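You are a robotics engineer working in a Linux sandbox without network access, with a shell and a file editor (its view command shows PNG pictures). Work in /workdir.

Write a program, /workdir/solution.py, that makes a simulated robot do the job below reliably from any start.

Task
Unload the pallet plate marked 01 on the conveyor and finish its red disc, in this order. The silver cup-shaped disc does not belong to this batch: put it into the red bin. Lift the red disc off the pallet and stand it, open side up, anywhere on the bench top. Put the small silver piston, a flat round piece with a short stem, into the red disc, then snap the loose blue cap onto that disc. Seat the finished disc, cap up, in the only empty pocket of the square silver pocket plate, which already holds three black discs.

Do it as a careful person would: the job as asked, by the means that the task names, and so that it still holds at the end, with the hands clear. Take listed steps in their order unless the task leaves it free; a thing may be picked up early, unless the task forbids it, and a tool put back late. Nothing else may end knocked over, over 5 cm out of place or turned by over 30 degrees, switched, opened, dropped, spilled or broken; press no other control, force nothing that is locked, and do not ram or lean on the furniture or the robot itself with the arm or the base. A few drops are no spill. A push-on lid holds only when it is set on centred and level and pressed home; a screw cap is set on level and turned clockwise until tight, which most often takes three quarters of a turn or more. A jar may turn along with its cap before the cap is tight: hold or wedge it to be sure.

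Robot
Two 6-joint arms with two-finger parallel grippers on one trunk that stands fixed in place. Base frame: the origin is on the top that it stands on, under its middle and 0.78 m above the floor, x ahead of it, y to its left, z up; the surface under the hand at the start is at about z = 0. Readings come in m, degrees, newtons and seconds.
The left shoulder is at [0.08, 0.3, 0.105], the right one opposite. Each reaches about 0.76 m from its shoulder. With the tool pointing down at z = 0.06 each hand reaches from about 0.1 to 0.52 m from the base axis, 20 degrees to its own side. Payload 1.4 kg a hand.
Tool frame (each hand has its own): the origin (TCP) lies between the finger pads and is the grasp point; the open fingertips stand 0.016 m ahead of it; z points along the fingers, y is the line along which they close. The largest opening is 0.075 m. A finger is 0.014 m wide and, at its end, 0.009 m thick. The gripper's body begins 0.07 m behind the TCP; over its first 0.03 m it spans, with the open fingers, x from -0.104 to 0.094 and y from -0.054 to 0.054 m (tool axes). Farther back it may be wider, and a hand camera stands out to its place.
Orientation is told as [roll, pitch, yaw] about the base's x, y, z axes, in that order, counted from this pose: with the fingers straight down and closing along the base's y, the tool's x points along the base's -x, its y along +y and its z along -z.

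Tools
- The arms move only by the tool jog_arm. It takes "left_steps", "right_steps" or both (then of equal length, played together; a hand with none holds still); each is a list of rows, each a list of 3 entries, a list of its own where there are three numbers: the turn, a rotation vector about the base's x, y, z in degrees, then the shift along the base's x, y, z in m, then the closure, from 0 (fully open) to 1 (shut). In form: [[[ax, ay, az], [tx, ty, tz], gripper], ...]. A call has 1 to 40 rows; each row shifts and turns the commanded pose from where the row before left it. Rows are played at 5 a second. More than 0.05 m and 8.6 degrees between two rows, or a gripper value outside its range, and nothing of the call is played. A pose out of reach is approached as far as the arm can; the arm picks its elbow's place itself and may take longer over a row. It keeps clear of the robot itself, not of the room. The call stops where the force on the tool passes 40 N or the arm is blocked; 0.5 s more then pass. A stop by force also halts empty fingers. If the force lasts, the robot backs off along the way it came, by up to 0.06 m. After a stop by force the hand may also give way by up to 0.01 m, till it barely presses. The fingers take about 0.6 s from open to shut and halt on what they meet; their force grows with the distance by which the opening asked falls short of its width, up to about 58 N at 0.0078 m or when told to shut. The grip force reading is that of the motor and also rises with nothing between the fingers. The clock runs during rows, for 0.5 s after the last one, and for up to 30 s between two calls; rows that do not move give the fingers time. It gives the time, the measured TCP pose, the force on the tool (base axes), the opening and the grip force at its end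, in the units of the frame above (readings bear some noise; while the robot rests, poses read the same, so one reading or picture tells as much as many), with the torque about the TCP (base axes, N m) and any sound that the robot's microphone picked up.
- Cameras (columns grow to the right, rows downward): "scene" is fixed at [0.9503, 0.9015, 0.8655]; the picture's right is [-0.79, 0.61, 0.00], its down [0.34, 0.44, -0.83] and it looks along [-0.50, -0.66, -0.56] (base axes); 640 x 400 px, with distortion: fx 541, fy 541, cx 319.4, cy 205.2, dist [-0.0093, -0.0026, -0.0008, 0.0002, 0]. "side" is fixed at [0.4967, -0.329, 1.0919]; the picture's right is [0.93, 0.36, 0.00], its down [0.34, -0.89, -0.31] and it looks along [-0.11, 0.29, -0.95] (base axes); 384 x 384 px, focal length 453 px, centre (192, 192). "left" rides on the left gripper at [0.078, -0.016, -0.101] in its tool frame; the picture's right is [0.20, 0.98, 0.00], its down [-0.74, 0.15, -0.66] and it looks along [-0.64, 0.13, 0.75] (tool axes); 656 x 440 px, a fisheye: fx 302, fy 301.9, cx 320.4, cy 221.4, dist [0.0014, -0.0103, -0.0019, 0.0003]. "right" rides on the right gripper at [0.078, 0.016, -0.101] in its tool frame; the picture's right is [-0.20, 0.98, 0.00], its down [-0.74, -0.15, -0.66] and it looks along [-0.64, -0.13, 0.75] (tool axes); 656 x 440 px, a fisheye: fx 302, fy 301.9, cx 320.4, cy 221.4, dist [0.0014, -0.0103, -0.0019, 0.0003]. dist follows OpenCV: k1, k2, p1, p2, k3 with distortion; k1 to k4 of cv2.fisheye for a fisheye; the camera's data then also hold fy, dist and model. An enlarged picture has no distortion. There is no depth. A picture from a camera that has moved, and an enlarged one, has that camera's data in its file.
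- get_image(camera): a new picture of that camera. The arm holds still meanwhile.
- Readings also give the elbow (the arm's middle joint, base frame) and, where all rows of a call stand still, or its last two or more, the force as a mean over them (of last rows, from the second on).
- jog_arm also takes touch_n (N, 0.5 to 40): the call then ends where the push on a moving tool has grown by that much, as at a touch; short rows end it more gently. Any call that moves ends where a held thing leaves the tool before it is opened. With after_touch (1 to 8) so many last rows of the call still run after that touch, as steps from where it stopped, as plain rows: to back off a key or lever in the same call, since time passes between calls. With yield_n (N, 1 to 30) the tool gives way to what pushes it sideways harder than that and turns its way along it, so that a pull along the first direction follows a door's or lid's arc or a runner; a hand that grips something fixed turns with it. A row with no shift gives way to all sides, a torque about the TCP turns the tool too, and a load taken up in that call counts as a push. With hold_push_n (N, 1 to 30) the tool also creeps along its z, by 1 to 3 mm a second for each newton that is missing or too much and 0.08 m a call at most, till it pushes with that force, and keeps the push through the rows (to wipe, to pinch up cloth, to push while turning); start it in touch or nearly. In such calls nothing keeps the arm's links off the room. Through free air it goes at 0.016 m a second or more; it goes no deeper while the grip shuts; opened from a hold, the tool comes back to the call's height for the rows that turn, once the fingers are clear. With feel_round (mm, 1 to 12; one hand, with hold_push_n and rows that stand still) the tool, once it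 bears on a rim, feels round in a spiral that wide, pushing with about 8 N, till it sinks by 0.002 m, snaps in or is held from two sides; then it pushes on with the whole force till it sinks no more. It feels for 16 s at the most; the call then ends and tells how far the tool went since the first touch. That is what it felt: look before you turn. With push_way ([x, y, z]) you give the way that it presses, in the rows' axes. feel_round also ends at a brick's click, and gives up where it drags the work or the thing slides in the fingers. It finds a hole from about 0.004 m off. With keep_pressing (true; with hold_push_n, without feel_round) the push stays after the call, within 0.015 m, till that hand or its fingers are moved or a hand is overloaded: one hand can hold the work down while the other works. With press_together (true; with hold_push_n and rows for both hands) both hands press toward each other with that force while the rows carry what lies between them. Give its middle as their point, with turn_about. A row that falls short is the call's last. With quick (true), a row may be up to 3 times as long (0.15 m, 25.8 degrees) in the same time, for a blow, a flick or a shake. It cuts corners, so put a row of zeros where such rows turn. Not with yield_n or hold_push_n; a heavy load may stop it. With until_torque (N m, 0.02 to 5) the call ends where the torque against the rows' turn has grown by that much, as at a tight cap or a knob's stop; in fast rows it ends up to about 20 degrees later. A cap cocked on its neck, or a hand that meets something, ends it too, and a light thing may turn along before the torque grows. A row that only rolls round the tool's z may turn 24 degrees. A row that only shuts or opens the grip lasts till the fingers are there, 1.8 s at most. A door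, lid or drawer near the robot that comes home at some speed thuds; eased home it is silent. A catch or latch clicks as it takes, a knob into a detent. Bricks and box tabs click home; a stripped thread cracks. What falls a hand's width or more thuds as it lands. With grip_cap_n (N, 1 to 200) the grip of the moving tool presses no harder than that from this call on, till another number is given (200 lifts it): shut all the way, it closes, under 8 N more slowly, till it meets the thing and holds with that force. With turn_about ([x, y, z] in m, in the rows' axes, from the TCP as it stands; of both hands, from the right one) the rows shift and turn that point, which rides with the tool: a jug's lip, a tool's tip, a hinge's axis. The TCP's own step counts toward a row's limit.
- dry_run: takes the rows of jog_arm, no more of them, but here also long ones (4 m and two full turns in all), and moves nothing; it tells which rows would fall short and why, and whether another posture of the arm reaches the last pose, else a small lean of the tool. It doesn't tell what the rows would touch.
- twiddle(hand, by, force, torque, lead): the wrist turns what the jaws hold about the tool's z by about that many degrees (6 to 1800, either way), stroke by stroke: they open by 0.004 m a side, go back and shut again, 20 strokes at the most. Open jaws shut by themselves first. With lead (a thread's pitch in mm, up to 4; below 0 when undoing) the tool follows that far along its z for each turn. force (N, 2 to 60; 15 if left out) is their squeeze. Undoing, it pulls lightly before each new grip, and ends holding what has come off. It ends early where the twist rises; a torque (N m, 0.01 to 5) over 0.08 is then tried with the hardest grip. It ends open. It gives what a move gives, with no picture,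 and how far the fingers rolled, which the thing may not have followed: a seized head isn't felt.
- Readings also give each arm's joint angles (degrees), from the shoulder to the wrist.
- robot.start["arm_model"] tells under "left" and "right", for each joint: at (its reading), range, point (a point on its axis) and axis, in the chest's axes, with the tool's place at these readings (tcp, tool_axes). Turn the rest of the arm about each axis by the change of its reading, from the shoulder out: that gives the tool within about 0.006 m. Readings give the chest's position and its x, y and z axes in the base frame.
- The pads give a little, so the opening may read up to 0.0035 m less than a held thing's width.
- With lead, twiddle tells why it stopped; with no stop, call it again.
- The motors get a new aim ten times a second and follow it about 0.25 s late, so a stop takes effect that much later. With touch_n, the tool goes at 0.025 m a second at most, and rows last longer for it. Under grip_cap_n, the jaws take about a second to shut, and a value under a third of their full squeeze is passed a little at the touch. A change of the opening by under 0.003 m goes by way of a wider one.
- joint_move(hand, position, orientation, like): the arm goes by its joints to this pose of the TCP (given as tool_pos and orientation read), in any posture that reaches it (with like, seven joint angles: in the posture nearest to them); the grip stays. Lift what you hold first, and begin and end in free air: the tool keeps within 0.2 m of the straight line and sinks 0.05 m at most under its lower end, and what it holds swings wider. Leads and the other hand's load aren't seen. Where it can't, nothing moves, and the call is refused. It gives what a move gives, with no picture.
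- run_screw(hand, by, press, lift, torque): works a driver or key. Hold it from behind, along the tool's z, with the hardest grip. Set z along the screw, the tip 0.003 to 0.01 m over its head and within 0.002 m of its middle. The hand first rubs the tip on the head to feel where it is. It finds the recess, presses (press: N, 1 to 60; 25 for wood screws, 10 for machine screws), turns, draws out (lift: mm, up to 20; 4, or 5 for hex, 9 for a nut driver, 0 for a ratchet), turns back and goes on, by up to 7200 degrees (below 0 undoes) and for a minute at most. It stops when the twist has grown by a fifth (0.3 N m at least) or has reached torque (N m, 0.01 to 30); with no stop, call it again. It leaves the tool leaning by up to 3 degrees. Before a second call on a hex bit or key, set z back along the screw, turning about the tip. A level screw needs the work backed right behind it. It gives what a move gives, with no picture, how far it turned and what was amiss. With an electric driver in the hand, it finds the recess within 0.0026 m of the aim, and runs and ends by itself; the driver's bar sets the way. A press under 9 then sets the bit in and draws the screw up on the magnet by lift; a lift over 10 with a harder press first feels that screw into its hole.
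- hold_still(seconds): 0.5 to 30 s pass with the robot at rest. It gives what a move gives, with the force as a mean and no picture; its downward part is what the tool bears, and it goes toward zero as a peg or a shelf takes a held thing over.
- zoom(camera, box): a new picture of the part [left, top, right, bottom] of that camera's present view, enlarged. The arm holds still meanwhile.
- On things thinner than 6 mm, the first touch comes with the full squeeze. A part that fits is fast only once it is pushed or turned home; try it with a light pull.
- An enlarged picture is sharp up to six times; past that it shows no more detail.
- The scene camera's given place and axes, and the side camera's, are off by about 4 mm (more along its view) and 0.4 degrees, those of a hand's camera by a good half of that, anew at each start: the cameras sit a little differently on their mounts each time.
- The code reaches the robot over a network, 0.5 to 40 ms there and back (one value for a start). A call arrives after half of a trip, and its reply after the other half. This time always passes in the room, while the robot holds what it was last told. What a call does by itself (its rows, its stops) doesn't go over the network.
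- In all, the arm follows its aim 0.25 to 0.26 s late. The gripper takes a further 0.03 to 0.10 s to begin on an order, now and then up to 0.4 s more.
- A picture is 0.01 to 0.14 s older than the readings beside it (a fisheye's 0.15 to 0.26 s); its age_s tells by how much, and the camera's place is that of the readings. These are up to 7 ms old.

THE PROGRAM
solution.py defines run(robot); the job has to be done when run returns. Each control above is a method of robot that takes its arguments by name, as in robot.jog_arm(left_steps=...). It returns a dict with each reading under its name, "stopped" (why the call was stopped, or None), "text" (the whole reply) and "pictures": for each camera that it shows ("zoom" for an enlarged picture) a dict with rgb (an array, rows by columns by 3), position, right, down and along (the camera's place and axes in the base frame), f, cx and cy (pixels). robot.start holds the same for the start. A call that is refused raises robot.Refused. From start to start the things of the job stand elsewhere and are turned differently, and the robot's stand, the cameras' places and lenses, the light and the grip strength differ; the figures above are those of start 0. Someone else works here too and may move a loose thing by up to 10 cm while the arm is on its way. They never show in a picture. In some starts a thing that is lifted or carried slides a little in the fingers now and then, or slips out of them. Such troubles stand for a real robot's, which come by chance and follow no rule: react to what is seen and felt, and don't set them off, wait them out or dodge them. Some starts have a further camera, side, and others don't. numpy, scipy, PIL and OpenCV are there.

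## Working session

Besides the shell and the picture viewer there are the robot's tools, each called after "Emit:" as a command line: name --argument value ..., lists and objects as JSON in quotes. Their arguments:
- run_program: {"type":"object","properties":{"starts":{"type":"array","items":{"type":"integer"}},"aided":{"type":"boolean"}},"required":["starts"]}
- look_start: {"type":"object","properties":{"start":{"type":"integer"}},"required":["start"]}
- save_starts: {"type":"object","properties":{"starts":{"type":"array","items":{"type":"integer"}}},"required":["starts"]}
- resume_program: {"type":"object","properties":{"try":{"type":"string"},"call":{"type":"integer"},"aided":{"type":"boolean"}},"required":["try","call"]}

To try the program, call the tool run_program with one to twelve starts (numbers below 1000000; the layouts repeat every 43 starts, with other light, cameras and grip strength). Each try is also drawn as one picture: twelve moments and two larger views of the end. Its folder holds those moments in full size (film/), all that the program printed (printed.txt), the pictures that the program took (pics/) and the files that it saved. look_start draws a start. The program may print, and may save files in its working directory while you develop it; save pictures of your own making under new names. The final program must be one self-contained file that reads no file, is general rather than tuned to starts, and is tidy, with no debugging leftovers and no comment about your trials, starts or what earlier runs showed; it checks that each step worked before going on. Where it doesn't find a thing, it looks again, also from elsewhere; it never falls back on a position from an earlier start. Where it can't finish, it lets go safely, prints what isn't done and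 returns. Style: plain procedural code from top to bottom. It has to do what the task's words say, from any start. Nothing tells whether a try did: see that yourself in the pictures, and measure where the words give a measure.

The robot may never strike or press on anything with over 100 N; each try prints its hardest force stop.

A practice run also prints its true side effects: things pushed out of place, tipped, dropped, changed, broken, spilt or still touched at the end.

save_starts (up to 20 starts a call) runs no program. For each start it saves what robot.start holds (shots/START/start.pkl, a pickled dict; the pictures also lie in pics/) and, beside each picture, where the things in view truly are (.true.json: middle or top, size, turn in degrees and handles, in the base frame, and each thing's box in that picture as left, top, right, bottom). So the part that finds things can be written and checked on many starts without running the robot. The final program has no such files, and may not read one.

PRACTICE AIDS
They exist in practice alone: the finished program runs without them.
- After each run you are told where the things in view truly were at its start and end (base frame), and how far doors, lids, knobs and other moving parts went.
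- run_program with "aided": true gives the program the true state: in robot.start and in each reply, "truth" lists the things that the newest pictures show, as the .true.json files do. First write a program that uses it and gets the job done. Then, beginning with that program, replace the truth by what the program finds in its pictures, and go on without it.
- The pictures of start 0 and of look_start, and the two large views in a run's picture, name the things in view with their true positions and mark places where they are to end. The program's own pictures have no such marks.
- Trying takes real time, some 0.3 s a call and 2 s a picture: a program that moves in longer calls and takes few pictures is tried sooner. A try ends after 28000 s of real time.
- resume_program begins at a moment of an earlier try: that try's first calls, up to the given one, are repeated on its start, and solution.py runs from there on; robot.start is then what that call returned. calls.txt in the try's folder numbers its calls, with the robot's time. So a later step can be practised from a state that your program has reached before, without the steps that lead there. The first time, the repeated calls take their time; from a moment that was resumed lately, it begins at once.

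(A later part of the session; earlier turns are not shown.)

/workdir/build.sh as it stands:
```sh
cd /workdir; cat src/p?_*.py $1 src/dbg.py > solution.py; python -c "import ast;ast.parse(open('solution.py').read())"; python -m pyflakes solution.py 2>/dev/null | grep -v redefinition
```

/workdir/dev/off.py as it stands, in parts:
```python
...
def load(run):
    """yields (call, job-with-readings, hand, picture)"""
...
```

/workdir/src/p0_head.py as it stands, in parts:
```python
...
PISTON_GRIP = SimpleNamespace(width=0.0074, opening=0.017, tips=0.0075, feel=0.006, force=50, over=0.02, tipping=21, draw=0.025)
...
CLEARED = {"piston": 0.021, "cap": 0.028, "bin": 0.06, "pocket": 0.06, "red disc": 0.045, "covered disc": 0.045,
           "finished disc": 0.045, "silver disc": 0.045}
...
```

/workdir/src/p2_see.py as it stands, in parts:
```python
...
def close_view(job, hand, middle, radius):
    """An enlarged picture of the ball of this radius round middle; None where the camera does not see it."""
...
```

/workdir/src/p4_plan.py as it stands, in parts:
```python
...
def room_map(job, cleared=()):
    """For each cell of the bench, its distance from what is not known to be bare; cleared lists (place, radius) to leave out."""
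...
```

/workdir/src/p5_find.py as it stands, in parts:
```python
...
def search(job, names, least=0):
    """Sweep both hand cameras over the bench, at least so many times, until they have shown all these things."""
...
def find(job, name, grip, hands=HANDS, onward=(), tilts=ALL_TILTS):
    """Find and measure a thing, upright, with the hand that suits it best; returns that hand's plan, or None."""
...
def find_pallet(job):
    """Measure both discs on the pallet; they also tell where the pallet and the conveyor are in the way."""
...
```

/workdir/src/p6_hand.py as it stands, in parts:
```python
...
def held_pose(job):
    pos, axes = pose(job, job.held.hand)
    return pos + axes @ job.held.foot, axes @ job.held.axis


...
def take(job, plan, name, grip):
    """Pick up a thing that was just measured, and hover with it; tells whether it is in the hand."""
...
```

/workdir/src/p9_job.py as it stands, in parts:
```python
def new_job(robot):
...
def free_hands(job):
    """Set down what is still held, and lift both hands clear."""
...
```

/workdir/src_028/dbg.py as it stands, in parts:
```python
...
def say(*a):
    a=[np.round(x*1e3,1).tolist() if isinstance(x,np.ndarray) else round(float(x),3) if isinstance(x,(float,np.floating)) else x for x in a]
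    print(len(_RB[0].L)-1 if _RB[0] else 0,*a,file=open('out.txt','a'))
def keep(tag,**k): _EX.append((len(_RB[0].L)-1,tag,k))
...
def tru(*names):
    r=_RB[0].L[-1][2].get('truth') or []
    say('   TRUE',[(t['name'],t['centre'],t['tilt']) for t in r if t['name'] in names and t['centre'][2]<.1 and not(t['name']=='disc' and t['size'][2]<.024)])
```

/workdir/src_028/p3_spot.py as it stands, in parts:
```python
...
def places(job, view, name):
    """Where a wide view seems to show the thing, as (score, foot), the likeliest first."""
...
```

Emit:
run_program --starts '[35,37,38,40,41,42,39,20]' --aided true

```text
start 35: the program ran to its end; ended at 345 s after 237 calls; force stops 0; side effects: none; picture: runs/035_start35/film.png
truly, at the start (base frame, m): disc middle [0.564, -0.165, 0.161], turned 0.0 degrees; rejects bin middle [0.327, -0.424, 0.025], turned -29.0 degrees; disc middle [0.564, -0.039, 0.161], turned 0.0 degrees; work bench top [0.225, 0.25, 0.0], turned 0.0 degrees; piston middle [0.173, 0.2, 0.008], turned 141.0 degrees; silver plate second pocket top [0.347, 0.014, 0.008], turned 0.0 degrees; conveyor start button middle [0.432, 0.288, 0.06], slid to -0.0 (shut 0.0, open 0.004); belt speed dial middle [0.441, 0.335, 0.064], turned to 0.0 degrees (shut -45.0, open 45.0); conveyor stop button middle [0.432, 0.249, 0.06], slid to -0.0 (shut 0.0, open 0.004); emergency stop middle [0.49, 0.249, 0.081], slid to 0.0 (shut 0.0, open 0.008); destination switch middle [0.443, 0.403, 0.064], turned to -45.0 degrees (shut -45.0, open 45.0); main switch middle [0.496, 0.403, 0.064], turned to 90.0 degrees (shut 0.0, open 90.0); disc tray middle [0.265, 0.4, 0.008], turned 0.0 degrees; pallet gate middle [0.471, 0.5, 0.135], slid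 to 0.0 (shut 0.0, open 0.024); cap middle [0.25, -0.179, 0.004], turned 0.0 degrees; disc middle [0.413, -0.052, 0.019], turned 0.0 degrees
truly, at the end (base frame, m): disc middle [0.327, -0.423, 0.016], turned -16.0 degrees; rejects bin middle [0.327, -0.424, 0.025], turned -29.0 degrees; disc middle [0.346, 0.012, 0.021], turned 25.0 degrees; work bench top [0.225, 0.25, 0.0], turned 0.0 degrees; piston middle [0.346, 0.012, 0.021], turned 116.0 degrees; silver plate second pocket top [0.347, 0.014, 0.008], turned 0.0 degrees; disc tray middle [0.265, 0.4, 0.008], turned 0.0 degrees; destination switch middle [0.443, 0.403, 0.064], turned to -45.0 degrees (shut -45.0, open 45.0); measure button middle [0.336, 0.61, 0.027], slid to -0.0 (shut 0.0, open 0.004); belt speed dial middle [0.441, 0.335, 0.064], turned to 0.0 degrees (shut -45.0, open 45.0); conveyor start button middle [0.432, 0.288, 0.06], slid to -0.0 (shut 0.0, open 0.004); main switch middle [0.496, 0.403, 0.064], turned to 90.0 degrees (shut 0.0, open 90.0); conveyor stop button middle [0.432, 0.249, 0.06], slid to -0.0 (shut 0.0, open 0.004); emergency stop middle [0.49, 0.249, 0.081], slid to 0.0 (shut 0.0, open 0.008); parts scale middle [0.588, -0.5, 0.009], turned 0.0 degrees; disc middle [0.347, -0.052, 0.019], turned 0.0 degrees
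truly, parts that move: conveyor start button slides from 0 (shut) to 4 (open) mm: -0 at the start, -0 to -0 on the way, -0 at the end; belt speed dial turns from -45 (shut) to 45 (open) degrees: 0 at the start, 0 to 0 on the way, 0 at the end; conveyor stop button slides from 0 (shut) to 4 (open) mm: -0 at the start, -0 to -0 on the way, -0 at the end; emergency stop slides from 0 (shut) to 8 (open) mm: 0 at the start, 0 to 0 on the way, 0 at the end; destination switch turns from -45 (shut) to 45 (open) degrees: -45 at the start, -45 to -45 on the way, -45 at the end; main switch turns from 0 (shut) to 90 (open) degrees: 90 at the start, 90 to 90 on the way, 90 at the end; pallet gate slides from 0 (shut) to 24 (open) mm: 0 at the start, 0 to 0 on the way, 0 at the end; measure button slides from 0 (shut) to 4 (open) mm: -0 at the start, -0 to -0 on the way, -0 at the end

start 37: the program ran to its end; ended at 358 s after 237 calls; force stops 0; side effects: none; picture: runs/035_start37/film.png
truly, at the start (base frame, m): disc middle [0.564, -0.065, 0.161], turned 0.0 degrees; rejects bin middle [0.405, -0.324, 0.025], turned -36.0 degrees; disc middle [0.564, 0.061, 0.161], turned 0.0 degrees; work bench top [0.225, 0.35, 0.0], turned 0.0 degrees; piston middle [0.226, 0.004, 0.008], turned -123.0 degrees; silver plate second pocket top [0.347, -0.052, 0.008], turned 0.0 degrees; conveyor stop button middle [0.432, 0.349, 0.06], slid to -0.0 (shut 0.0, open 0.004); emergency stop middle [0.49, 0.349, 0.081], slid to 0.0 (shut 0.0, open 0.008); conveyor start button middle [0.432, 0.388, 0.06], slid to -0.0 (shut 0.0, open 0.004); belt speed dial middle [0.441, 0.435, 0.064], turned to 0.0 degrees (shut -45.0, open 45.0); cap middle [0.25, -0.245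, 0.004], turned 0.0 degrees; disc middle [0.413, -0.118, 0.019], turned 0.0 degrees; disc middle [0.347, -0.118, 0.019], turned 0.0 degrees; destination switch middle [0.443, 0.503, 0.064], turned to -45.0 degrees (shut -45.0, open 45.0); main switch middle [0.496, 0.503, 0.064], turned to 90.0 degrees (shut 0.0, open 90.0); pocket plate middle [0.38, -0.085, 0.008], turned 0.0 degrees
truly, at the end (base frame, m): disc middle [0.402, -0.324, 0.016], turned 11.0 degrees; rejects bin middle [0.405, -0.324, 0.025], turned -36.0 degrees; disc middle [0.346, -0.052, 0.021], turned -16.0 degrees; work bench top [0.225, 0.35, 0.0], turned 0.0 degrees; piston middle [0.346, -0.052, 0.021], turned -158.0 degrees; silver plate second pocket top [0.347, -0.052, 0.008], turned 0.0 degrees; disc tray middle [0.265, 0.5, 0.008], turned 0.0 degrees; belt speed dial middle [0.441, 0.435, 0.064], turned to 0.0 degrees (shut -45.0, open 45.0); conveyor start button middle [0.432, 0.388, 0.06], slid to -0.0 (shut 0.0, open 0.004); conveyor stop button middle [0.432, 0.349, 0.06], slid to -0.0 (shut 0.0, open 0.004); pallet gate middle [0.471, 0.6, 0.135], slid to 0.0 (shut 0.0, open 0.024); emergency stop middle [0.49, 0.349, 0.081], slid to 0.0 (shut 0.0, open 0.008); disc middle [0.347, -0.118, 0.019], turned 0.0 degrees; disc middle [0.413, -0.118, 0.019], turned 0.0 degrees; parts scale middle [0.588, -0.4, 0.009], turned 0.0 degrees; pocket plate middle [0.38, -0.085, 0.008], turned 0.0 degrees
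truly, parts that move: conveyor stop button slides from 0 (shut) to 4 (open) mm: -0 at the start, -0 to -0 on the way, -0 at the end; emergency stop slides from 0 (shut) to 8 (open) mm: 0 at the start, 0 to 0 on the way, 0 at the end; conveyor start button slides from 0 (shut) to 4 (open) mm: -0 at the start, -0 to -0 on the way, -0 at the end; belt speed dial turns from -45 (shut) to 45 (open) degrees: 0 at the start, 0 to 0 on the way, 0 at the end; destination switch turns from -45 (shut) to 45 (open) degrees: -45 at the start, -45 to -45 on the way, -45 at the end; main switch turns from 0 (shut) to 90 (open) degrees: 90 at the start, 90 to 90 on the way, 90 at the end; pallet gate slides from 0 (shut) to 24 (open) mm: 0 at the start, 0 to 0 on the way, 0 at the end; measure button slides from 0 (shut) to 4 (open) mm: -0 at the start, -0 to -0 on the way, -0 at the end

start 38: the program ran to its end; ended at 279 s after 200 calls; force stops 0; side effects: none; picture: runs/035_start38/film.png
truly, at the start (base frame, m): disc middle [0.564, -0.115, 0.161], turned 0.0 degrees; rejects bin middle [0.456, -0.079, 0.025], turned 122.0 degrees; disc middle [0.564, 0.011, 0.161], turned 0.0 degrees; work bench top [0.225, 0.3, 0.0], turned 0.0 degrees; piston middle [0.238, 0.316, 0.008], turned 145.0 degrees; silver plate second pocket top [0.347, 0.166, 0.008], turned 0.0 degrees; conveyor stop button middle [0.432, 0.299, 0.06], slid to -0.0 (shut 0.0, open 0.004); conveyor start button middle [0.432, 0.338, 0.06], slid to -0.0 (shut 0.0, open 0.004); emergency stop middle [0.49, 0.299, 0.081], slid to 0.0 (shut 0.0, open 0.008); belt speed dial middle [0.441, 0.385, 0.064], turned to 0.0 degrees (shut -45.0, open 45.0); cap middle [0.413, 0.166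, 0.031], turned 0.0 degrees; disc middle [0.413, 0.166, 0.019], turned 0.0 degrees; destination switch middle [0.443, 0.453, 0.064], turned to -45.0 degrees (shut -45.0, open 45.0); main switch middle [0.496, 0.453, 0.064], turned to 90.0 degrees (shut 0.0, open 90.0); pocket plate middle [0.38, 0.133, 0.008], turned 0.0 degrees; disc middle [0.413, 0.1, 0.019], turned 0.0 degrees
truly, at the end (base frame, m): disc middle [0.45, -0.079, 0.016], turned -21.0 degrees; rejects bin middle [0.456, -0.079, 0.025], turned 122.0 degrees; disc middle [0.345, 0.166, 0.021], turned 60.0 degrees; work bench top [0.225, 0.3, 0.0], turned 0.0 degrees; piston middle [0.345, 0.166, 0.021], turned -179.0 degrees; silver plate second pocket top [0.347, 0.166, 0.008], turned 0.0 degrees; disc tray middle [0.265, 0.45, 0.008], turned 0.0 degrees; destination switch middle [0.443, 0.453, 0.064], turned to -45.0 degrees (shut -45.0, open 45.0); belt speed dial middle [0.441, 0.385, 0.064], turned to 0.0 degrees (shut -45.0, open 45.0); conveyor start button middle [0.432, 0.338, 0.06], slid to -0.0 (shut 0.0, open 0.004); pallet gate middle [0.471, 0.55, 0.135], slid to 0.0 (shut 0.0, open 0.024); conveyor stop button middle [0.432, 0.299, 0.06], slid to -0.0 (shut 0.0, open 0.004); measure button middle [0.336, 0.66, 0.027], slid to -0.0 (shut 0.0, open 0.004); main switch middle [0.496, 0.453, 0.064], turned to 90.0 degrees (shut 0.0, open 90.0); emergency stop middle [0.49, 0.299, 0.081], slid to 0.0 (shut 0.0, open 0.008); cap middle [0.345, 0.166, 0.033], turned 34.0 degrees
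truly, parts that move: conveyor stop button slides from 0 (shut) to 4 (open) mm: -0 at the start, -0 to -0 on the way, -0 at the end; conveyor start button slides from 0 (shut) to 4 (open) mm: -0 at the start, -0 to -0 on the way, -0 at the end; emergency stop slides from 0 (shut) to 8 (open) mm: 0 at the start, 0 to 0 on the way, 0 at the end; belt speed dial turns from -45 (shut) to 45 (open) degrees: 0 at the start, 0 to 0 on the way, 0 at the end; destination switch turns from -45 (shut) to 45 (open) degrees: -45 at the start, -45 to -45 on the way, -45 at the end; main switch turns from 0 (shut) to 90 (open) degrees: 90 at the start, 90 to 90 on the way, 90 at the end; pallet gate slides from 0 (shut) to 24 (open) mm: 0 at the start, 0 to 0 on the way, 0 at the end; measure button slides from 0 (shut) to 4 (open) mm: -0 at the start, -0 to -0 on the way, -0 at the end

start 40: the program ran to its end; ended at 300 s after 200 calls; force stops 0; side effects: none; picture: runs/035_start40/film.png
truly, at the start (base frame, m): disc middle [0.564, -0.065, 0.161], turned 0.0 degrees; rejects bin middle [0.399, -0.284, 0.025], turned -162.0 degrees; disc middle [0.564, 0.061, 0.161], turned 0.0 degrees; work bench top [0.225, 0.35, 0.0], turned 0.0 degrees; piston middle [0.246, 0.009, 0.008], turned 116.0 degrees; silver plate second pocket top [0.347, 0.026, 0.008], turned 0.0 degrees; conveyor stop button middle [0.432, 0.349, 0.06], slid to -0.0 (shut 0.0, open 0.004); emergency stop middle [0.49, 0.349, 0.081], slid to 0.0 (shut 0.0, open 0.008); conveyor start button middle [0.432, 0.388, 0.06], slid to -0.0 (shut 0.0, open 0.004); belt speed dial middle [0.441, 0.435, 0.064], turned to 0.0 degrees (shut -45.0, open 45.0); destination switch middle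 [0.443, 0.503, 0.064], turned to -45.0 degrees (shut -45.0, open 45.0); cap middle [0.25, -0.167, 0.004], turned 0.0 degrees; main switch middle [0.496, 0.503, 0.064], turned to 90.0 degrees (shut 0.0, open 90.0); parts scale middle [0.588, -0.4, 0.009], turned 0.0 degrees; disc tray middle [0.265, 0.5, 0.008], turned 0.0 degrees; disc middle [0.413, -0.04, 0.019], turned 0.0 degrees
truly, at the end (base frame, m): disc middle [0.381, -0.285, 0.016], turned -20.0 degrees; rejects bin middle [0.399, -0.284, 0.025], turned -161.0 degrees; disc middle [0.347, 0.024, 0.021], turned 42.0 degrees; work bench top [0.225, 0.35, 0.0], turned 0.0 degrees; piston middle [0.348, 0.024, 0.021], turned 73.0 degrees; silver plate second pocket top [0.347, 0.026, 0.008], turned 0.0 degrees; disc tray middle [0.265, 0.5, 0.008], turned 0.0 degrees; belt speed dial middle [0.441, 0.435, 0.064], turned to 0.0 degrees (shut -45.0, open 45.0); conveyor start button middle [0.432, 0.388, 0.06], slid to -0.0 (shut 0.0, open 0.004); destination switch middle [0.443, 0.503, 0.064], turned to -45.0 degrees (shut -45.0, open 45.0); conveyor stop button middle [0.432, 0.349, 0.06], slid to -0.0 (shut 0.0, open 0.004); pallet gate middle [0.471, 0.6, 0.135], slid to 0.0 (shut 0.0, open 0.024); emergency stop middle [0.49, 0.349, 0.081], slid to 0.0 (shut 0.0, open 0.008); main switch middle [0.496, 0.503, 0.064], turned to 90.0 degrees (shut 0.0, open 90.0); parts scale middle [0.588, -0.4, 0.009], turned 0.0 degrees; parts scale tare button middle [0.64, -0.462, 0.019], slid to -0.0 (shut 0.0, open 0.002)
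truly, parts that move: conveyor stop button slides from 0 (shut) to 4 (open) mm: -0 at the start, -0 to -0 on the way, -0 at the end; emergency stop slides from 0 (shut) to 8 (open) mm: 0 at the start, 0 to 0 on the way, 0 at the end; conveyor start button slides from 0 (shut) to 4 (open) mm: -0 at the start, -0 to -0 on the way, -0 at the end; belt speed dial turns from -45 (shut) to 45 (open) degrees: 0 at the start, 0 to 0 on the way, 0 at the end; destination switch turns from -45 (shut) to 45 (open) degrees: -45 at the start, -45 to -45 on the way, -45 at the end; main switch turns from 0 (shut) to 90 (open) degrees: 90 at the start, 90 to 90 on the way, 90 at the end; pallet gate slides from 0 (shut) to 24 (open) mm: 0 at the start, 0 to 0 on the way, 0 at the end; measure button slides from 0 (shut) to 4 (open) mm: -0 at the start, -0 to -0 on the way, -0 at the end

start 41: the program ran to its end; ended at 287 s after 199 calls; force stops 0; side effects: none; picture: runs/035_start41/film.png
truly, at the start (base frame, m): disc middle [0.564, -0.015, 0.161], turned 0.0 degrees; rejects bin middle [0.404, -0.256, 0.025], turned -100.0 degrees; disc middle [0.564, 0.111, 0.161], turned 0.0 degrees; work bench top [0.225, 0.4, 0.0], turned 0.0 degrees; piston middle [0.338, 0.16, 0.008], turned -121.0 degrees; silver plate second pocket top [0.496, 0.123, 0.008], turned 0.0 degrees; conveyor stop button middle [0.432, 0.399, 0.06], slid to -0.0 (shut 0.0, open 0.004); emergency stop middle [0.49, 0.399, 0.081], slid to 0.0 (shut 0.0, open 0.008); conveyor start button middle [0.432, 0.438, 0.06], slid to -0.0 (shut 0.0, open 0.004); belt speed dial middle [0.441, 0.485, 0.064], turned to 0.0 degrees (shut -45.0, open 45.0); parts scale middle [0.588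, -0.35, 0.009], turned 0.0 degrees; cap middle [0.562, 0.123, 0.031], turned 0.0 degrees; cap middle [0.399, -0.07, 0.004], turned 0.0 degrees; disc middle [0.562, 0.123, 0.019], turned 0.0 degrees; destination switch middle [0.443, 0.553, 0.064], turned to -45.0 degrees (shut -45.0, open 45.0); pocket plate middle [0.529, 0.09, 0.008], turned 0.0 degrees
truly, at the end (base frame, m): disc middle [0.386, -0.259, 0.016], turned -27.0 degrees; rejects bin middle [0.404, -0.256, 0.025], turned -100.0 degrees; disc middle [0.494, 0.124, 0.021], turned -3.0 degrees; work bench top [0.225, 0.4, 0.0], turned 0.0 degrees; piston middle [0.494, 0.124, 0.021], turned -122.0 degrees; silver plate second pocket top [0.496, 0.123, 0.008], turned 0.0 degrees; disc tray middle [0.265, 0.55, 0.008], turned 0.0 degrees; conveyor start button middle [0.432, 0.438, 0.06], slid to -0.0 (shut 0.0, open 0.004); conveyor stop button middle [0.432, 0.399, 0.06], slid to -0.0 (shut 0.0, open 0.004); belt speed dial middle [0.441, 0.485, 0.064], turned to 0.0 degrees (shut -45.0, open 45.0); destination switch middle [0.443, 0.553, 0.064], turned to -45.0 degrees (shut -45.0, open 45.0); emergency stop middle [0.49, 0.399, 0.081], slid to 0.0 (shut 0.0, open 0.008); main switch middle [0.496, 0.553, 0.064], turned to 90.0 degrees (shut 0.0, open 90.0); parts scale middle [0.588, -0.35, 0.009], turned 0.0 degrees; cap middle [0.494, 0.124, 0.033], turned 26.0 degrees; parts scale tare button middle [0.64, -0.412, 0.019], slid to -0.0 (shut 0.0, open 0.002)
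truly, parts that move: conveyor stop button slides from 0 (shut) to 4 (open) mm: -0 at the start, -0 to -0 on the way, -0 at the end; emergency stop slides from 0 (shut) to 8 (open) mm: 0 at the start, 0 to 0 on the way, 0 at the end; conveyor start button slides from 0 (shut) to 4 (open) mm: -0 at the start, -0 to -0 on the way, -0 at the end; belt speed dial turns from -45 (shut) to 45 (open) degrees: 0 at the start, 0 to 0 on the way, 0 at the end; destination switch turns from -45 (shut) to 45 (open) degrees: -45 at the start, -45 to -45 on the way, -45 at the end; main switch turns from 0 (shut) to 90 (open) degrees: 90 at the start, 90 to 90 on the way, 90 at the end; pallet gate slides from 0 (shut) to 24 (open) mm: 0 at the start, 0 to 0 on the way, 0 at the end; measure button slides from 0 (shut) to 4 (open) mm: -0 at the start, -0 to -0 on the way, -0 at the end

start 42: the program ran to its end; ended at 298 s after 202 calls; force stops 0; side effects: none; picture: runs/035_start42/film.png
truly, at the start (base frame, m): disc middle [0.514, -0.015, 0.161], turned 0.0 degrees; rejects bin middle [0.194, -0.168, 0.025], turned 20.0 degrees; disc middle [0.514, 0.111, 0.161], turned 0.0 degrees; work bench top [0.175, 0.4, 0.0], turned 0.0 degrees; piston middle [0.225, 0.159, 0.008], turned 88.0 degrees; silver plate second pocket top [0.297, 0.174, 0.008], turned 0.0 degrees; emergency stop middle [0.44, 0.399, 0.081], slid to 0.0 (shut 0.0, open 0.008); conveyor stop button middle [0.382, 0.399, 0.06], slid to -0.0 (shut 0.0, open 0.004); conveyor start button middle [0.382, 0.438, 0.06], slid to -0.0 (shut 0.0, open 0.004); cap middle [0.363, 0.174, 0.031], turned 0.0 degrees; disc middle [0.363, 0.174, 0.019], turned 0.0 degrees; parts scale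 middle [0.538, -0.35, 0.009], turned 0.0 degrees; belt speed dial middle [0.391, 0.485, 0.064], turned to 0.0 degrees (shut -45.0, open 45.0); pocket plate middle [0.33, 0.141, 0.008], turned 0.0 degrees; disc middle [0.363, 0.108, 0.019], turned 0.0 degrees; disc middle [0.297, 0.108, 0.019], turned 0.0 degrees
truly, at the end (base frame, m): disc middle [0.199, -0.16, 0.016], turned -96.0 degrees; rejects bin middle [0.194, -0.168, 0.025], turned 20.0 degrees; disc middle [0.297, 0.175, 0.021], turned 7.0 degrees; work bench top [0.175, 0.4, 0.0], turned 0.0 degrees; piston middle [0.297, 0.175, 0.021], turned 128.0 degrees; silver plate second pocket top [0.296, 0.174, 0.008], turned 0.0 degrees; conveyor start button middle [0.382, 0.438, 0.06], slid to -0.0 (shut 0.0, open 0.004); conveyor stop button middle [0.382, 0.399, 0.06], slid to -0.0 (shut 0.0, open 0.004); belt speed dial middle [0.391, 0.485, 0.064], turned to 0.0 degrees (shut -45.0, open 45.0); disc tray middle [0.215, 0.55, 0.008], turned 0.0 degrees; destination switch middle [0.393, 0.553, 0.064], turned to -45.0 degrees (shut -45.0, open 45.0); emergency stop middle [0.44, 0.399, 0.081], slid to 0.0 (shut 0.0, open 0.008); main switch middle [0.446, 0.553, 0.064], turned to 90.0 degrees (shut 0.0, open 90.0); pallet gate middle [0.421, 0.65, 0.135], slid to 0.0 (shut 0.0, open 0.024); cap middle [0.297, 0.175, 0.033], turned 35.0 degrees; cap middle [0.362, 0.174, 0.031], turned 0.0 degrees
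truly, parts that move: emergency stop slides from 0 (shut) to 8 (open) mm: 0 at the start, 0 to 0 on the way, 0 at the end; conveyor stop button slides from 0 (shut) to 4 (open) mm: -0 at the start, -0 to -0 on the way, -0 at the end; conveyor start button slides from 0 (shut) to 4 (open) mm: -0 at the start, -0 to -0 on the way, -0 at the end; belt speed dial turns from -45 (shut) to 45 (open) degrees: 0 at the start, 0 to 0 on the way, 0 at the end; parts scale tare button slides from 0 (shut) to 2 (open) mm: -0 at the start, -0 to -0 on the way, -0 at the end; destination switch turns from -45 (shut) to 45 (open) degrees: -45 at the start, -45 to -45 on the way, -45 at the end; main switch turns from 0 (shut) to 90 (open) degrees: 90 at the start, 90 to 90 on the way, 90 at the end; pallet gate slides from 0 (shut) to 24 (open) mm: 0 at the start, 0 to 0 on the way, 0 at the end

start 39: the program ran to its end; ended at 501 s after 369 calls; force stops 0; side effects: none; picture: runs/035_start39/film.png
truly, at the start (base frame, m): disc middle [0.564, -0.015, 0.161], turned 0.0 degrees; rejects bin middle [0.39, -0.117, 0.025], turned 22.0 degrees; disc middle [0.564, 0.111, 0.161], turned 0.0 degrees; work bench top [0.225, 0.4, 0.0], turned 0.0 degrees; piston middle [0.131, 0.204, 0.008], turned -79.0 degrees; silver plate second pocket top [0.31, 0.123, 0.008], turned 0.0 degrees; conveyor stop button middle [0.432, 0.399, 0.06], slid to -0.0 (shut 0.0, open 0.004); emergency stop middle [0.49, 0.399, 0.081], slid to 0.0 (shut 0.0, open 0.008); conveyor start button middle [0.432, 0.438, 0.06], slid to -0.0 (shut 0.0, open 0.004); cap middle [0.376, 0.123, 0.031], turned 0.0 degrees; belt speed dial middle [0.441, 0.485, 0.064], turned to 0.0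 degrees (shut -45.0, open 45.0); disc middle [0.376, 0.123, 0.019], turned 0.0 degrees; parts scale middle [0.588, -0.35, 0.009], turned 0.0 degrees; pocket plate middle [0.343, 0.09, 0.008], turned 0.0 degrees; destination switch middle [0.443, 0.553, 0.064], turned to -45.0 degrees (shut -45.0, open 45.0); disc middle [0.376, 0.057, 0.019], turned 0.0 degrees
truly, at the end (base frame, m): disc middle [0.38, -0.123, 0.016], turned 1.0 degrees; rejects bin middle [0.39, -0.117, 0.025], turned 22.0 degrees; disc middle [0.309, 0.123, 0.021], turned -43.0 degrees; work bench top [0.225, 0.4, 0.0], turned 0.0 degrees; piston middle [0.308, 0.124, 0.021], turned -133.0 degrees; silver plate second pocket top [0.31, 0.123, 0.008], turned 0.0 degrees; disc tray middle [0.265, 0.55, 0.008], turned 0.0 degrees; conveyor start button middle [0.432, 0.438, 0.06], slid to -0.0 (shut 0.0, open 0.004); conveyor stop button middle [0.432, 0.399, 0.06], slid to -0.0 (shut 0.0, open 0.004); belt speed dial middle [0.441, 0.485, 0.064], turned to 0.0 degrees (shut -45.0, open 45.0); destination switch middle [0.443, 0.553, 0.064], turned to -45.0 degrees (shut -45.0, open 45.0); emergency stop middle [0.49, 0.399, 0.081], slid to 0.0 (shut 0.0, open 0.008); main switch middle [0.496, 0.553, 0.064], turned to 90.0 degrees (shut 0.0, open 90.0); pallet gate middle [0.471, 0.65, 0.135], slid to 0.0 (shut 0.0, open 0.024); cap middle [0.309, 0.123, 0.033], turned 19.0 degrees; measure button middle [0.336, 0.76, 0.027], slid to -0.0 (shut 0.0, open 0.004)
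truly, parts that move: conveyor stop button slides from 0 (shut) to 4 (open) mm: -0 at the start, -0 to -0 on the way, -0 at the end; emergency stop slides from 0 (shut) to 8 (open) mm: 0 at the start, 0 to 0 on the way, 0 at the end; conveyor start button slides from 0 (shut) to 4 (open) mm: -0 at the start, -0 to -0 on the way, -0 at the end; belt speed dial turns from -45 (shut) to 45 (open) degrees: 0 at the start, 0 to 0 on the way, 0 at the end; destination switch turns from -45 (shut) to 45 (open) degrees: -45 at the start, -45 to -45 on the way, -45 at the end; parts scale tare button slides from 0 (shut) to 2 (open) mm: -0 at the start, -0 to -0 on the way, -0 at the end; main switch turns from 0 (shut) to 90 (open) degrees: 90 at the start, 90 to 90 on the way, 90 at the end; pallet gate slides from 0 (shut) to 24 (open) mm: 0 at the start, 0 to 0 on the way, 0 at the end

start 20: the program ran to its end; ended at 304 s after 208 calls; force stops 0; side effects: none; picture: runs/035_start20/film.png
truly, at the start (base frame, m): disc middle [0.564, -0.065, 0.161], turned 0.0 degrees; rejects bin middle [0.28, -0.295, 0.025], turned -26.0 degrees; disc middle [0.564, 0.061, 0.161], turned 0.0 degrees; work bench top [0.225, 0.35, 0.0], turned 0.0 degrees; piston middle [0.116, 0.122, 0.008], turned 100.0 degrees; silver plate second pocket top [0.213, 0.073, 0.008], turned 0.0 degrees; conveyor stop button middle [0.432, 0.349, 0.06], slid to -0.0 (shut 0.0, open 0.004); emergency stop middle [0.49, 0.349, 0.081], slid to 0.0 (shut 0.0, open 0.008); conveyor start button middle [0.432, 0.388, 0.06], slid to -0.0 (shut 0.0, open 0.004); belt speed dial middle [0.441, 0.435, 0.064], turned to 0.0 degrees (shut -45.0, open 45.0); destination switch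 middle [0.443, 0.503, 0.064], turned to -45.0 degrees (shut -45.0, open 45.0); main switch middle [0.496, 0.503, 0.064], turned to 90.0 degrees (shut 0.0, open 90.0); parts scale middle [0.588, -0.4, 0.009], turned 0.0 degrees; cap middle [0.279, 0.073, 0.031], turned 0.0 degrees; disc tray middle [0.265, 0.5, 0.008], turned 0.0 degrees; disc middle [0.279, 0.073, 0.019], turned 0.0 degrees
truly, at the end (base frame, m): disc middle [0.271, -0.301, 0.016], turned -6.0 degrees; rejects bin middle [0.28, -0.295, 0.025], turned -26.0 degrees; disc middle [0.213, 0.071, 0.021], turned 12.0 degrees; work bench top [0.225, 0.35, 0.0], turned 0.0 degrees; piston middle [0.213, 0.071, 0.021], turned 72.0 degrees; silver plate second pocket top [0.213, 0.073, 0.008], turned 0.0 degrees; disc tray middle [0.265, 0.5, 0.008], turned 0.0 degrees; belt speed dial middle [0.441, 0.435, 0.064], turned to 0.0 degrees (shut -45.0, open 45.0); destination switch middle [0.443, 0.503, 0.064], turned to -45.0 degrees (shut -45.0, open 45.0); pallet gate middle [0.471, 0.6, 0.135], slid to 0.0 (shut 0.0, open 0.024); emergency stop middle [0.49, 0.349, 0.081], slid to 0.0 (shut 0.0, open 0.008); main switch middle [0.496, 0.503, 0.064], turned to 90.0 degrees (shut 0.0, open 90.0); cap middle [0.213, 0.071, 0.033], turned -4.0 degrees; cap middle [0.279, 0.073, 0.031], turned 0.0 degrees; parts scale middle [0.588, -0.4, 0.009], turned 0.0 degrees; disc middle [0.279, 0.073, 0.019], turned 0.0 degrees
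truly, parts that move: conveyor stop button slides from 0 (shut) to 4 (open) mm: -0 at the start, -0 to -0 on the way, -0 at the end; emergency stop slides from 0 (shut) to 8 (open) mm: 0 at the start, 0 to 0 on the way, 0 at the end; conveyor start button slides from 0 (shut) to 4 (open) mm: -0 at the start, -0 to -0 on the way, -0 at the end; belt speed dial turns from -45 (shut) to 45 (open) degrees: 0 at the start, 0 to 0 on the way, 0 at the end; destination switch turns from -45 (shut) to 45 (open) degrees: -45 at the start, -45 to -45 on the way, -45 at the end; main switch turns from 0 (shut) to 90 (open) degrees: 90 at the start, 90 to 90 on the way, 90 at the end; pallet gate slides from 0 (shut) to 24 (open) mm: 0 at the start, 0 to 0 on the way, 0 at the end
```

```bash
cd /workdir; python dev/sum.py 035; cat dev/t8.py; ls shots/3/pics shots/31/pics; python - <<'EOF'
import json,glob
for s in (3,31):
    seen={}
    for f in glob.glob(f'/workdir/shots/{s}/pics/*.true.json'):
        for t in json.load(open(f))['things']:
            seen[(t['name'],tuple(t.get('centre',t.get('top'))))]=t.get('size')
    print(s,[(k,v) for k,v in seen.items() if k[0] in('piston','silver plate second pocket','disc tray','conveyor stop button','emergency stop','pocket plate','rejects bin') or 'box' in k[0] or 'panel' in k[0]])
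    print(sorted({k[0] for k in seen}))
EOF
```

```text
035_start20 17:DISCARD 49:STAND down 70:INSERT tip9 118:SNAP cap5.0F pressT 170:SEAT pk[-1.1,-2.3,7.5] | 208 calls 549s
035_start35 24:DISCARD 45:thud 48:LOST-silver 48:DISCARD 83:STAND down 107:INSERT tip9 153:SNAP cap4.6F pressT 198:SEAT pk[-1.3,-1.4,4.5] | 237 calls 630s
035_start37 19:DISCARD 50:STAND 67:reach 68:reach down 72:STAND 89:INSERT tip8 135:SNAP blk cap9.0F 176:SEAT 196:LOST-finished 196:SEAT pk[2.2,2.2,0.8] | 237 calls 666s
035_start38 13:DISCARD 33:risk0.9 36:risk0.8 43:STAND down 64:INSERT tip8 113:SNAP cap4.6F pressT 164:SEAT pk[-0.1,0.2,3.5] | 200 calls 518s
035_start39 20:DISCARD 51:STAND 64:thud 65:LOST-red 65:STAND 74:INSERT blk 79:reach blk blk blk blk 92:risk0.9 93:reach blk 95:reach blk 97:reach blk 108:reach 109:reach 109:BUMP-piston 111:INSERT blk 116:risk0.9 117:reach 122:risk1.0 123:reach blk 125:risk1.0 126:reach 127:reach 130:risk1.1 131:reach 132:reach 133:reach 135:reach 136:reach 137:reach 139:reach 140:reach 140:BUMP-piston 141:reach 142:reach 142:INSERT blk blk blk 150:risk1.7 151:reach 152:reach 156:risk1.7 157:reach blk 159:reach blk 161:reach blk 163:risk1.7 164:reach 165:reach 168:risk1.7 169:reach 170:reach 171:reach 173:reach 175:reach 176:reach 177:reach 179:reach 180:reach 180:BUMP-piston 182:reach 182:INSERT 184:risk2.1 189:risk2.1 191:risk1.7 blk blk blk 198:risk1.9 down tip8 270:SNAP cap2.1F centre pressT 330:SEAT pk[-1.7,0.8,5.6] | 369 calls 829s
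035_start40 10:DISCARD 42:STAND down 65:INSERT tip7 120:SNAP cap4.2F pressT 163:SEAT pk[1.0,0.5,2.2] | 200 calls 527s
035_start41 13:DISCARD 37:risk1.0 44:STAND down 66:INSERT tip7 115:SNAP cap5.9T 163:SEAT pk[1.7,-0.2,2.5] | 199 calls 505s
035_start42 11:DISCARD 41:STAND down 62:INSERT tip7 110:SNAP cap5.5F centre pressT 166:SEAT pk[-2.5,0.2,6.2] | 202 calls 534s
exec(open('dev/off.py').read())
class R:
    def dry_run(s,**k): return {'text':''}
def make_way(*a): pass
def say(*a): print(*[round(float(x),2) if isinstance(x,float) else x for x in a])
for run,call,offs,foot,mid in (('026_start3',74,{'left':[0.0, 0.2, 0.0, 0.2, -1.8, 0.8, -0.0]},[.4189,.2044,0],[.56,-.102,0]),('026_start31',69,{},[.396,.305,0],[.564,-.002,0])):
    job,V,L,EX=load('runs/'+run); job.robot=R()
    for l in open('runs/'+run+'/out.txt'):
        if 'fit l' in l: h='left'
        if 'fit r' in l: h='right'
        if 'offset' in l and int(l.split()[0])<=call: job.offset[h][:]=eval(l.split('offset')[1])
    job.pallet=SimpleNamespace(origin=np.array(mid),axes=np.eye(3))
    job.views=[place_view(job,wide(v)) for v in V if v.fisheye is not None and v.call<=call]
    foot=np.array(foot); room=room_map(job,[(foot,.021)])
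    for tilt in (5,15,25,35,45,50,55):
        print(tilt,' '.join('%4.1f'%risk(job,room,foot,tool_axes(yaw,tilt),PISTON_GRIP) for yaw in range(-120,121,15)))
    t=time.time()
    choose(job,HANDS,[(foot,.021)],PISTON_GRIP); choose(job,HANDS,[(foot,.021),(np.array([.28,0,.02]),.06)],PISTON_GRIP,MIDDLE_TILTS); print(time.time()-t)
shots/3/pics:
000_left.json
000_left.png
000_left.true.json
000_right.json
000_right.png
000_right.true.json
000_scene.json
000_scene.png
000_scene.true.json
000_side.json
000_side.png
000_side.true.json

shots/31/pics:
000_left.json
000_left.png
000_left.true.json
000_right.json
000_right.png
000_right.true.json
000_scene.json
000_scene.png
000_scene.true.json
000_side.json
000_side.png
000_side.true.json
3 [(('rejects bin', (0.567, -0.34, 0.025)), [0.15, 0.1, 0.05]), (('piston', (0.414, 0.201, 0.008)), [0.029, 0.029, 0.016]), (('silver plate second pocket', (0.544, -0.027, 0.008)), [0.044, 0.044]), (('conveyor stop button', (0.432, 0.249, 0.06)), None), (('emergency stop', (0.49, 0.249, 0.081)), None), (('disc tray', (0.265, 0.4, 0.008)), [0.124, 0.124, 0.015])]
['belt speed dial', 'cap', 'conveyor start button', 'conveyor stop button', 'destination switch', 'disc', 'disc tray', 'emergency stop', 'main switch', 'pallet gate', 'piston', 'rejects bin', 'silver plate second pocket', 'work bench']
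31 [(('rejects bin', (0.359, -0.246, 0.025)), [0.15, 0.1, 0.05]), (('piston', (0.392, 0.299, 0.008)), [0.029, 0.029, 0.016]), (('silver plate second pocket', (0.347, 0.205, 0.008)), [0.044, 0.044]), (('conveyor stop button', (0.432, 0.349, 0.06)), None), (('emergency stop', (0.49, 0.349, 0.081)), None), (('pocket plate', (0.38, 0.172, 0.008)), [0.132, 0.132, 0.015])]
['belt speed dial', 'cap', 'conveyor start button', 'conveyor stop button', 'destination switch', 'disc', 'emergency stop', 'piston', 'pocket plate', 'rejects bin', 'silver plate second pocket', 'work bench']
```

```bash
cd /workdir; python -c "
import cv2,numpy as np
ims=[]
for s in (3,31):
    ims.append(np.hstack([cv2.imread(f'shots/{s}/pics/000_scene.png'),cv2.imread(f'shots/{s}/pics/000_left.png')[::-1,::-1][20:420]]))
cv2.imwrite('tmp/a.png',np.vstack(ims))"
```

```text
(no output)
```

View /workdir/tmp/a.png

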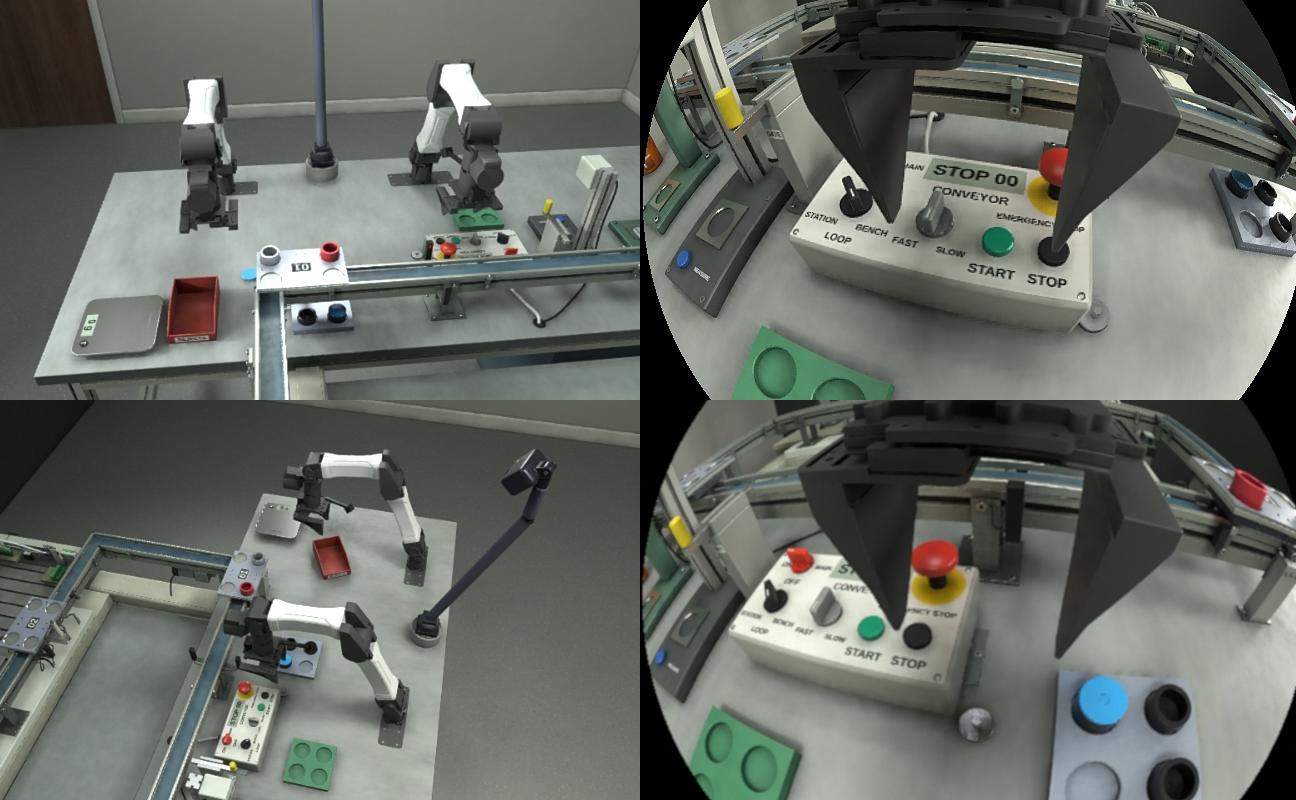

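```bash
cd /workdir; cat > dev/x13.py <<'EOF'

def run(robot):
    job = new_job(robot)
    search(job, ["red disc on the pallet", "piston", "pocket"], least=2)
    find_pallet(job)
    for _ in range(3):
        say('=====', 'insert')
        plan = find(job, "piston", PISTON_GRIP)
        if not plan: continue
        foot = job.places["piston"]
        say('rel', (foot - job.pallet.origin) @ job.pallet.axes)
        room = room_map(job, [(foot, CLEARED["piston"])])
        keep('room', room=room, foot=foot, pallet=job.pallet, plan=plan, offset=dict(job.offset))
        if take(job, plan, "piston", PISTON_GRIP):
            say('TAKEN'); close_view(job, plan.hand, held_pose(job)[0], .04); tru('piston'); return
        free_hands(job)
EOF
sh build.sh dev/x13.py; awk '$1>=66 && $1<=135' runs/035_start39/out.txt | grep -v -- '->' | cut -c1-210 | sed -n '8,50p'
```

```text
75       # left hand would fall short: row 9 (row 9: the arm would meet the robot's body; short by 0.051 m and 0.0 degrees; no clear posture reaches the last pose from here; it does with the tool turned by [-4.
76 plan left 5 [60, 0] 0.35 0.224 BLOCKED
77       # left hand would fall short: row 6, 9 (row 6: joint 4 at its end (1 is at the shoulder); short by 0.004 m and 3.0 degrees; no clear posture reaches the last pose from here)
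78 plan left 15 [-75, 0] 0.411 0.345 
79       # left hand out of reach, approached as far as the arm can: row 19 (row 19: joint 4 at its end (1 is at the shoulder); short by 0.004 m and 2.0 degrees)
81 confirm left piston [126.1, 208.6, 1.5] [(0.77, [150.0, 199.0, 0.0])]
82    fit l piston 0.932 [152.4, 201.6, 1.4] ax [-0.4, -2.3] d [2.5, 2.6, 1.4] err [21, -2, 1] 0
83       # left hand would fall short: row 3, 4, 5, 6, 7, 8 (row 3: the arm would meet the robot's body; short by 0.002 m and 10.0 degrees; another posture of the arm reaches the last pose)
84       # left hand would fall short: row 1 (row 1: joint 4 at its end (1 is at the shoulder); short by 0.005 m and 0.0 degrees; another posture of the arm reaches the last pose)
84 plan left 10 [45, 0] 0.283 0.188 BLOCKED
85       # left hand would fall short: row 4 (row 4: the arm would meet the robot's body; short by 0.023 m and 0.0 degrees; no clear posture reaches the last pose from here; it does with the tool turned by [0.0
86       # left hand would fall short: row 1 (row 1: joint 4 at its end (1 is at the shoulder); short by 0.005 m and 0.0 degrees; another posture of the arm reaches the last pose)
86 plan left 15 [-45, 0] 0.393 0.328 BLOCKED
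87       # left hand would fall short: row 3 (row 3: the arm would meet the robot's body; short by 0.032 m and 0.0 degrees; no clear posture reaches the last pose from here; it does with the tool turned by [6.0
88       # left hand would fall short: row 1 (row 1: joint 4 at its end (1 is at the shoulder); short by 0.005 m and 0.0 degrees; another posture of the arm reaches the last pose)
88 plan left 25 [-75, 0] 0.448 0.323 BLOCKED
89       # left hand would fall short: row 3, 4, 5, 6, 7, 8, 9 (row 3: the arm would meet the robot's body; short by 0.002 m and 12.0 degrees; another posture of the arm reaches the last pose)
90       # left hand would fall short: row 1 (row 1: joint 4 at its end (1 is at the shoulder); short by 0.005 m and 0.0 degrees; another posture of the arm reaches the last pose)
90 plan left 5 [75, 0] 0.526 0.401 BLOCKED
91       # left hand would fall short: row 1, 2, 3, 4, 5, 6, 7, 8, 9, 10 (row 1: joint 4 at its end (1 is at the shoulder); short by 0.001 m and 6.0 degrees; no clear posture reaches the last pose from here; it
92       # left hand would fall short: row 1 (row 1: joint 4 at its end (1 is at the shoulder); short by 0.005 m and 0.0 degrees; another posture of the arm reaches the last pose)
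92 plan left 5 [105, 0] 0.916 0.79 
93       # left hand out of reach, approached as far as the arm can: row 1 (row 1: joint 4 at its end (1 is at the shoulder); short by 0.005 m and 0.0 degrees)
94       # right hand would fall short: row 7, 8, 9, 10 (row 7: the arm would meet the other arm; short by 0.045 m and 0.0 degrees; no clear posture reaches the last pose from here)
94 plan right 20 [0] 0.203 0.173 BLOCKED
95       # left hand out of reach, approached as far as the arm can: row 1 (row 1: joint 4 at its end (1 is at the shoulder); short by 0.005 m and 0.0 degrees)
96       # right hand would fall short: row 9, 10, 11, 12 (row 9: the arm would meet the other arm; short by 0.042 m and 0.0 degrees; no clear posture reaches the last pose from here; it does with the tool turn
96 plan right 25 [45] 0.318 0.258 BLOCKED
97       # left hand out of reach, approached as far as the arm can: row 1 (row 1: joint 4 at its end (1 is at the shoulder); short by 0.003 m and 0.0 degrees)
98       # right hand would fall short: row 10, 11, 12 (row 10: the arm would meet the other arm; short by 0.016 m and 0.0 degrees; no clear posture reaches the last pose from here; it does with the tool turned
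98 plan right 50 [0] 0.397 0.187 BLOCKED
100 plan right 50 [30] 0.572 0.362 
102 confirm right piston [151.8, 202.4, 0.3] [(0.6, [115.0, 225.0, 0.0])]
103    fit r piston 0.886 [123.7, 205.1, 7.8] ax [-0.1, -0.6] d [8.6, -19.9, 7.8] err [-7, 1, 8] 0
104 plan right 45 [15] 0.354 0.174 
107    fit r piston 0.864 [125.2, 202.8, 4.7] ax [-0.2, -0.4] d [-3.5, -0.5, 3.4] err [-6, -1, 5] 0
108       # right hand out of reach, approached as far as the arm can: row 1 (row 1: the arm would meet the robot's body; short by 0.01 m and 1.0 degrees)
109       # right hand out of reach, approached as far as the arm can: row 1 (row 1: the arm would meet the robot's body; short by 0.006 m and 0.0 degrees)
109 BUMP piston
111 ===== insert_piston
113       # left hand would fall short: row 11 (row 11: the arm would meet the robot's body; short by 0.036 m and 0.0 degrees; no clear posture reaches the last pose from here)
114 plan left 5 [-60, 0] 0.775 0.65 BLOCKED
115       # left hand would fall short: row 10, 13 (row 10: joint 4 at its end (1 is at the shoulder); short by 0.02 m and 1.0 degrees; no clear posture reaches the last pose from here)
```

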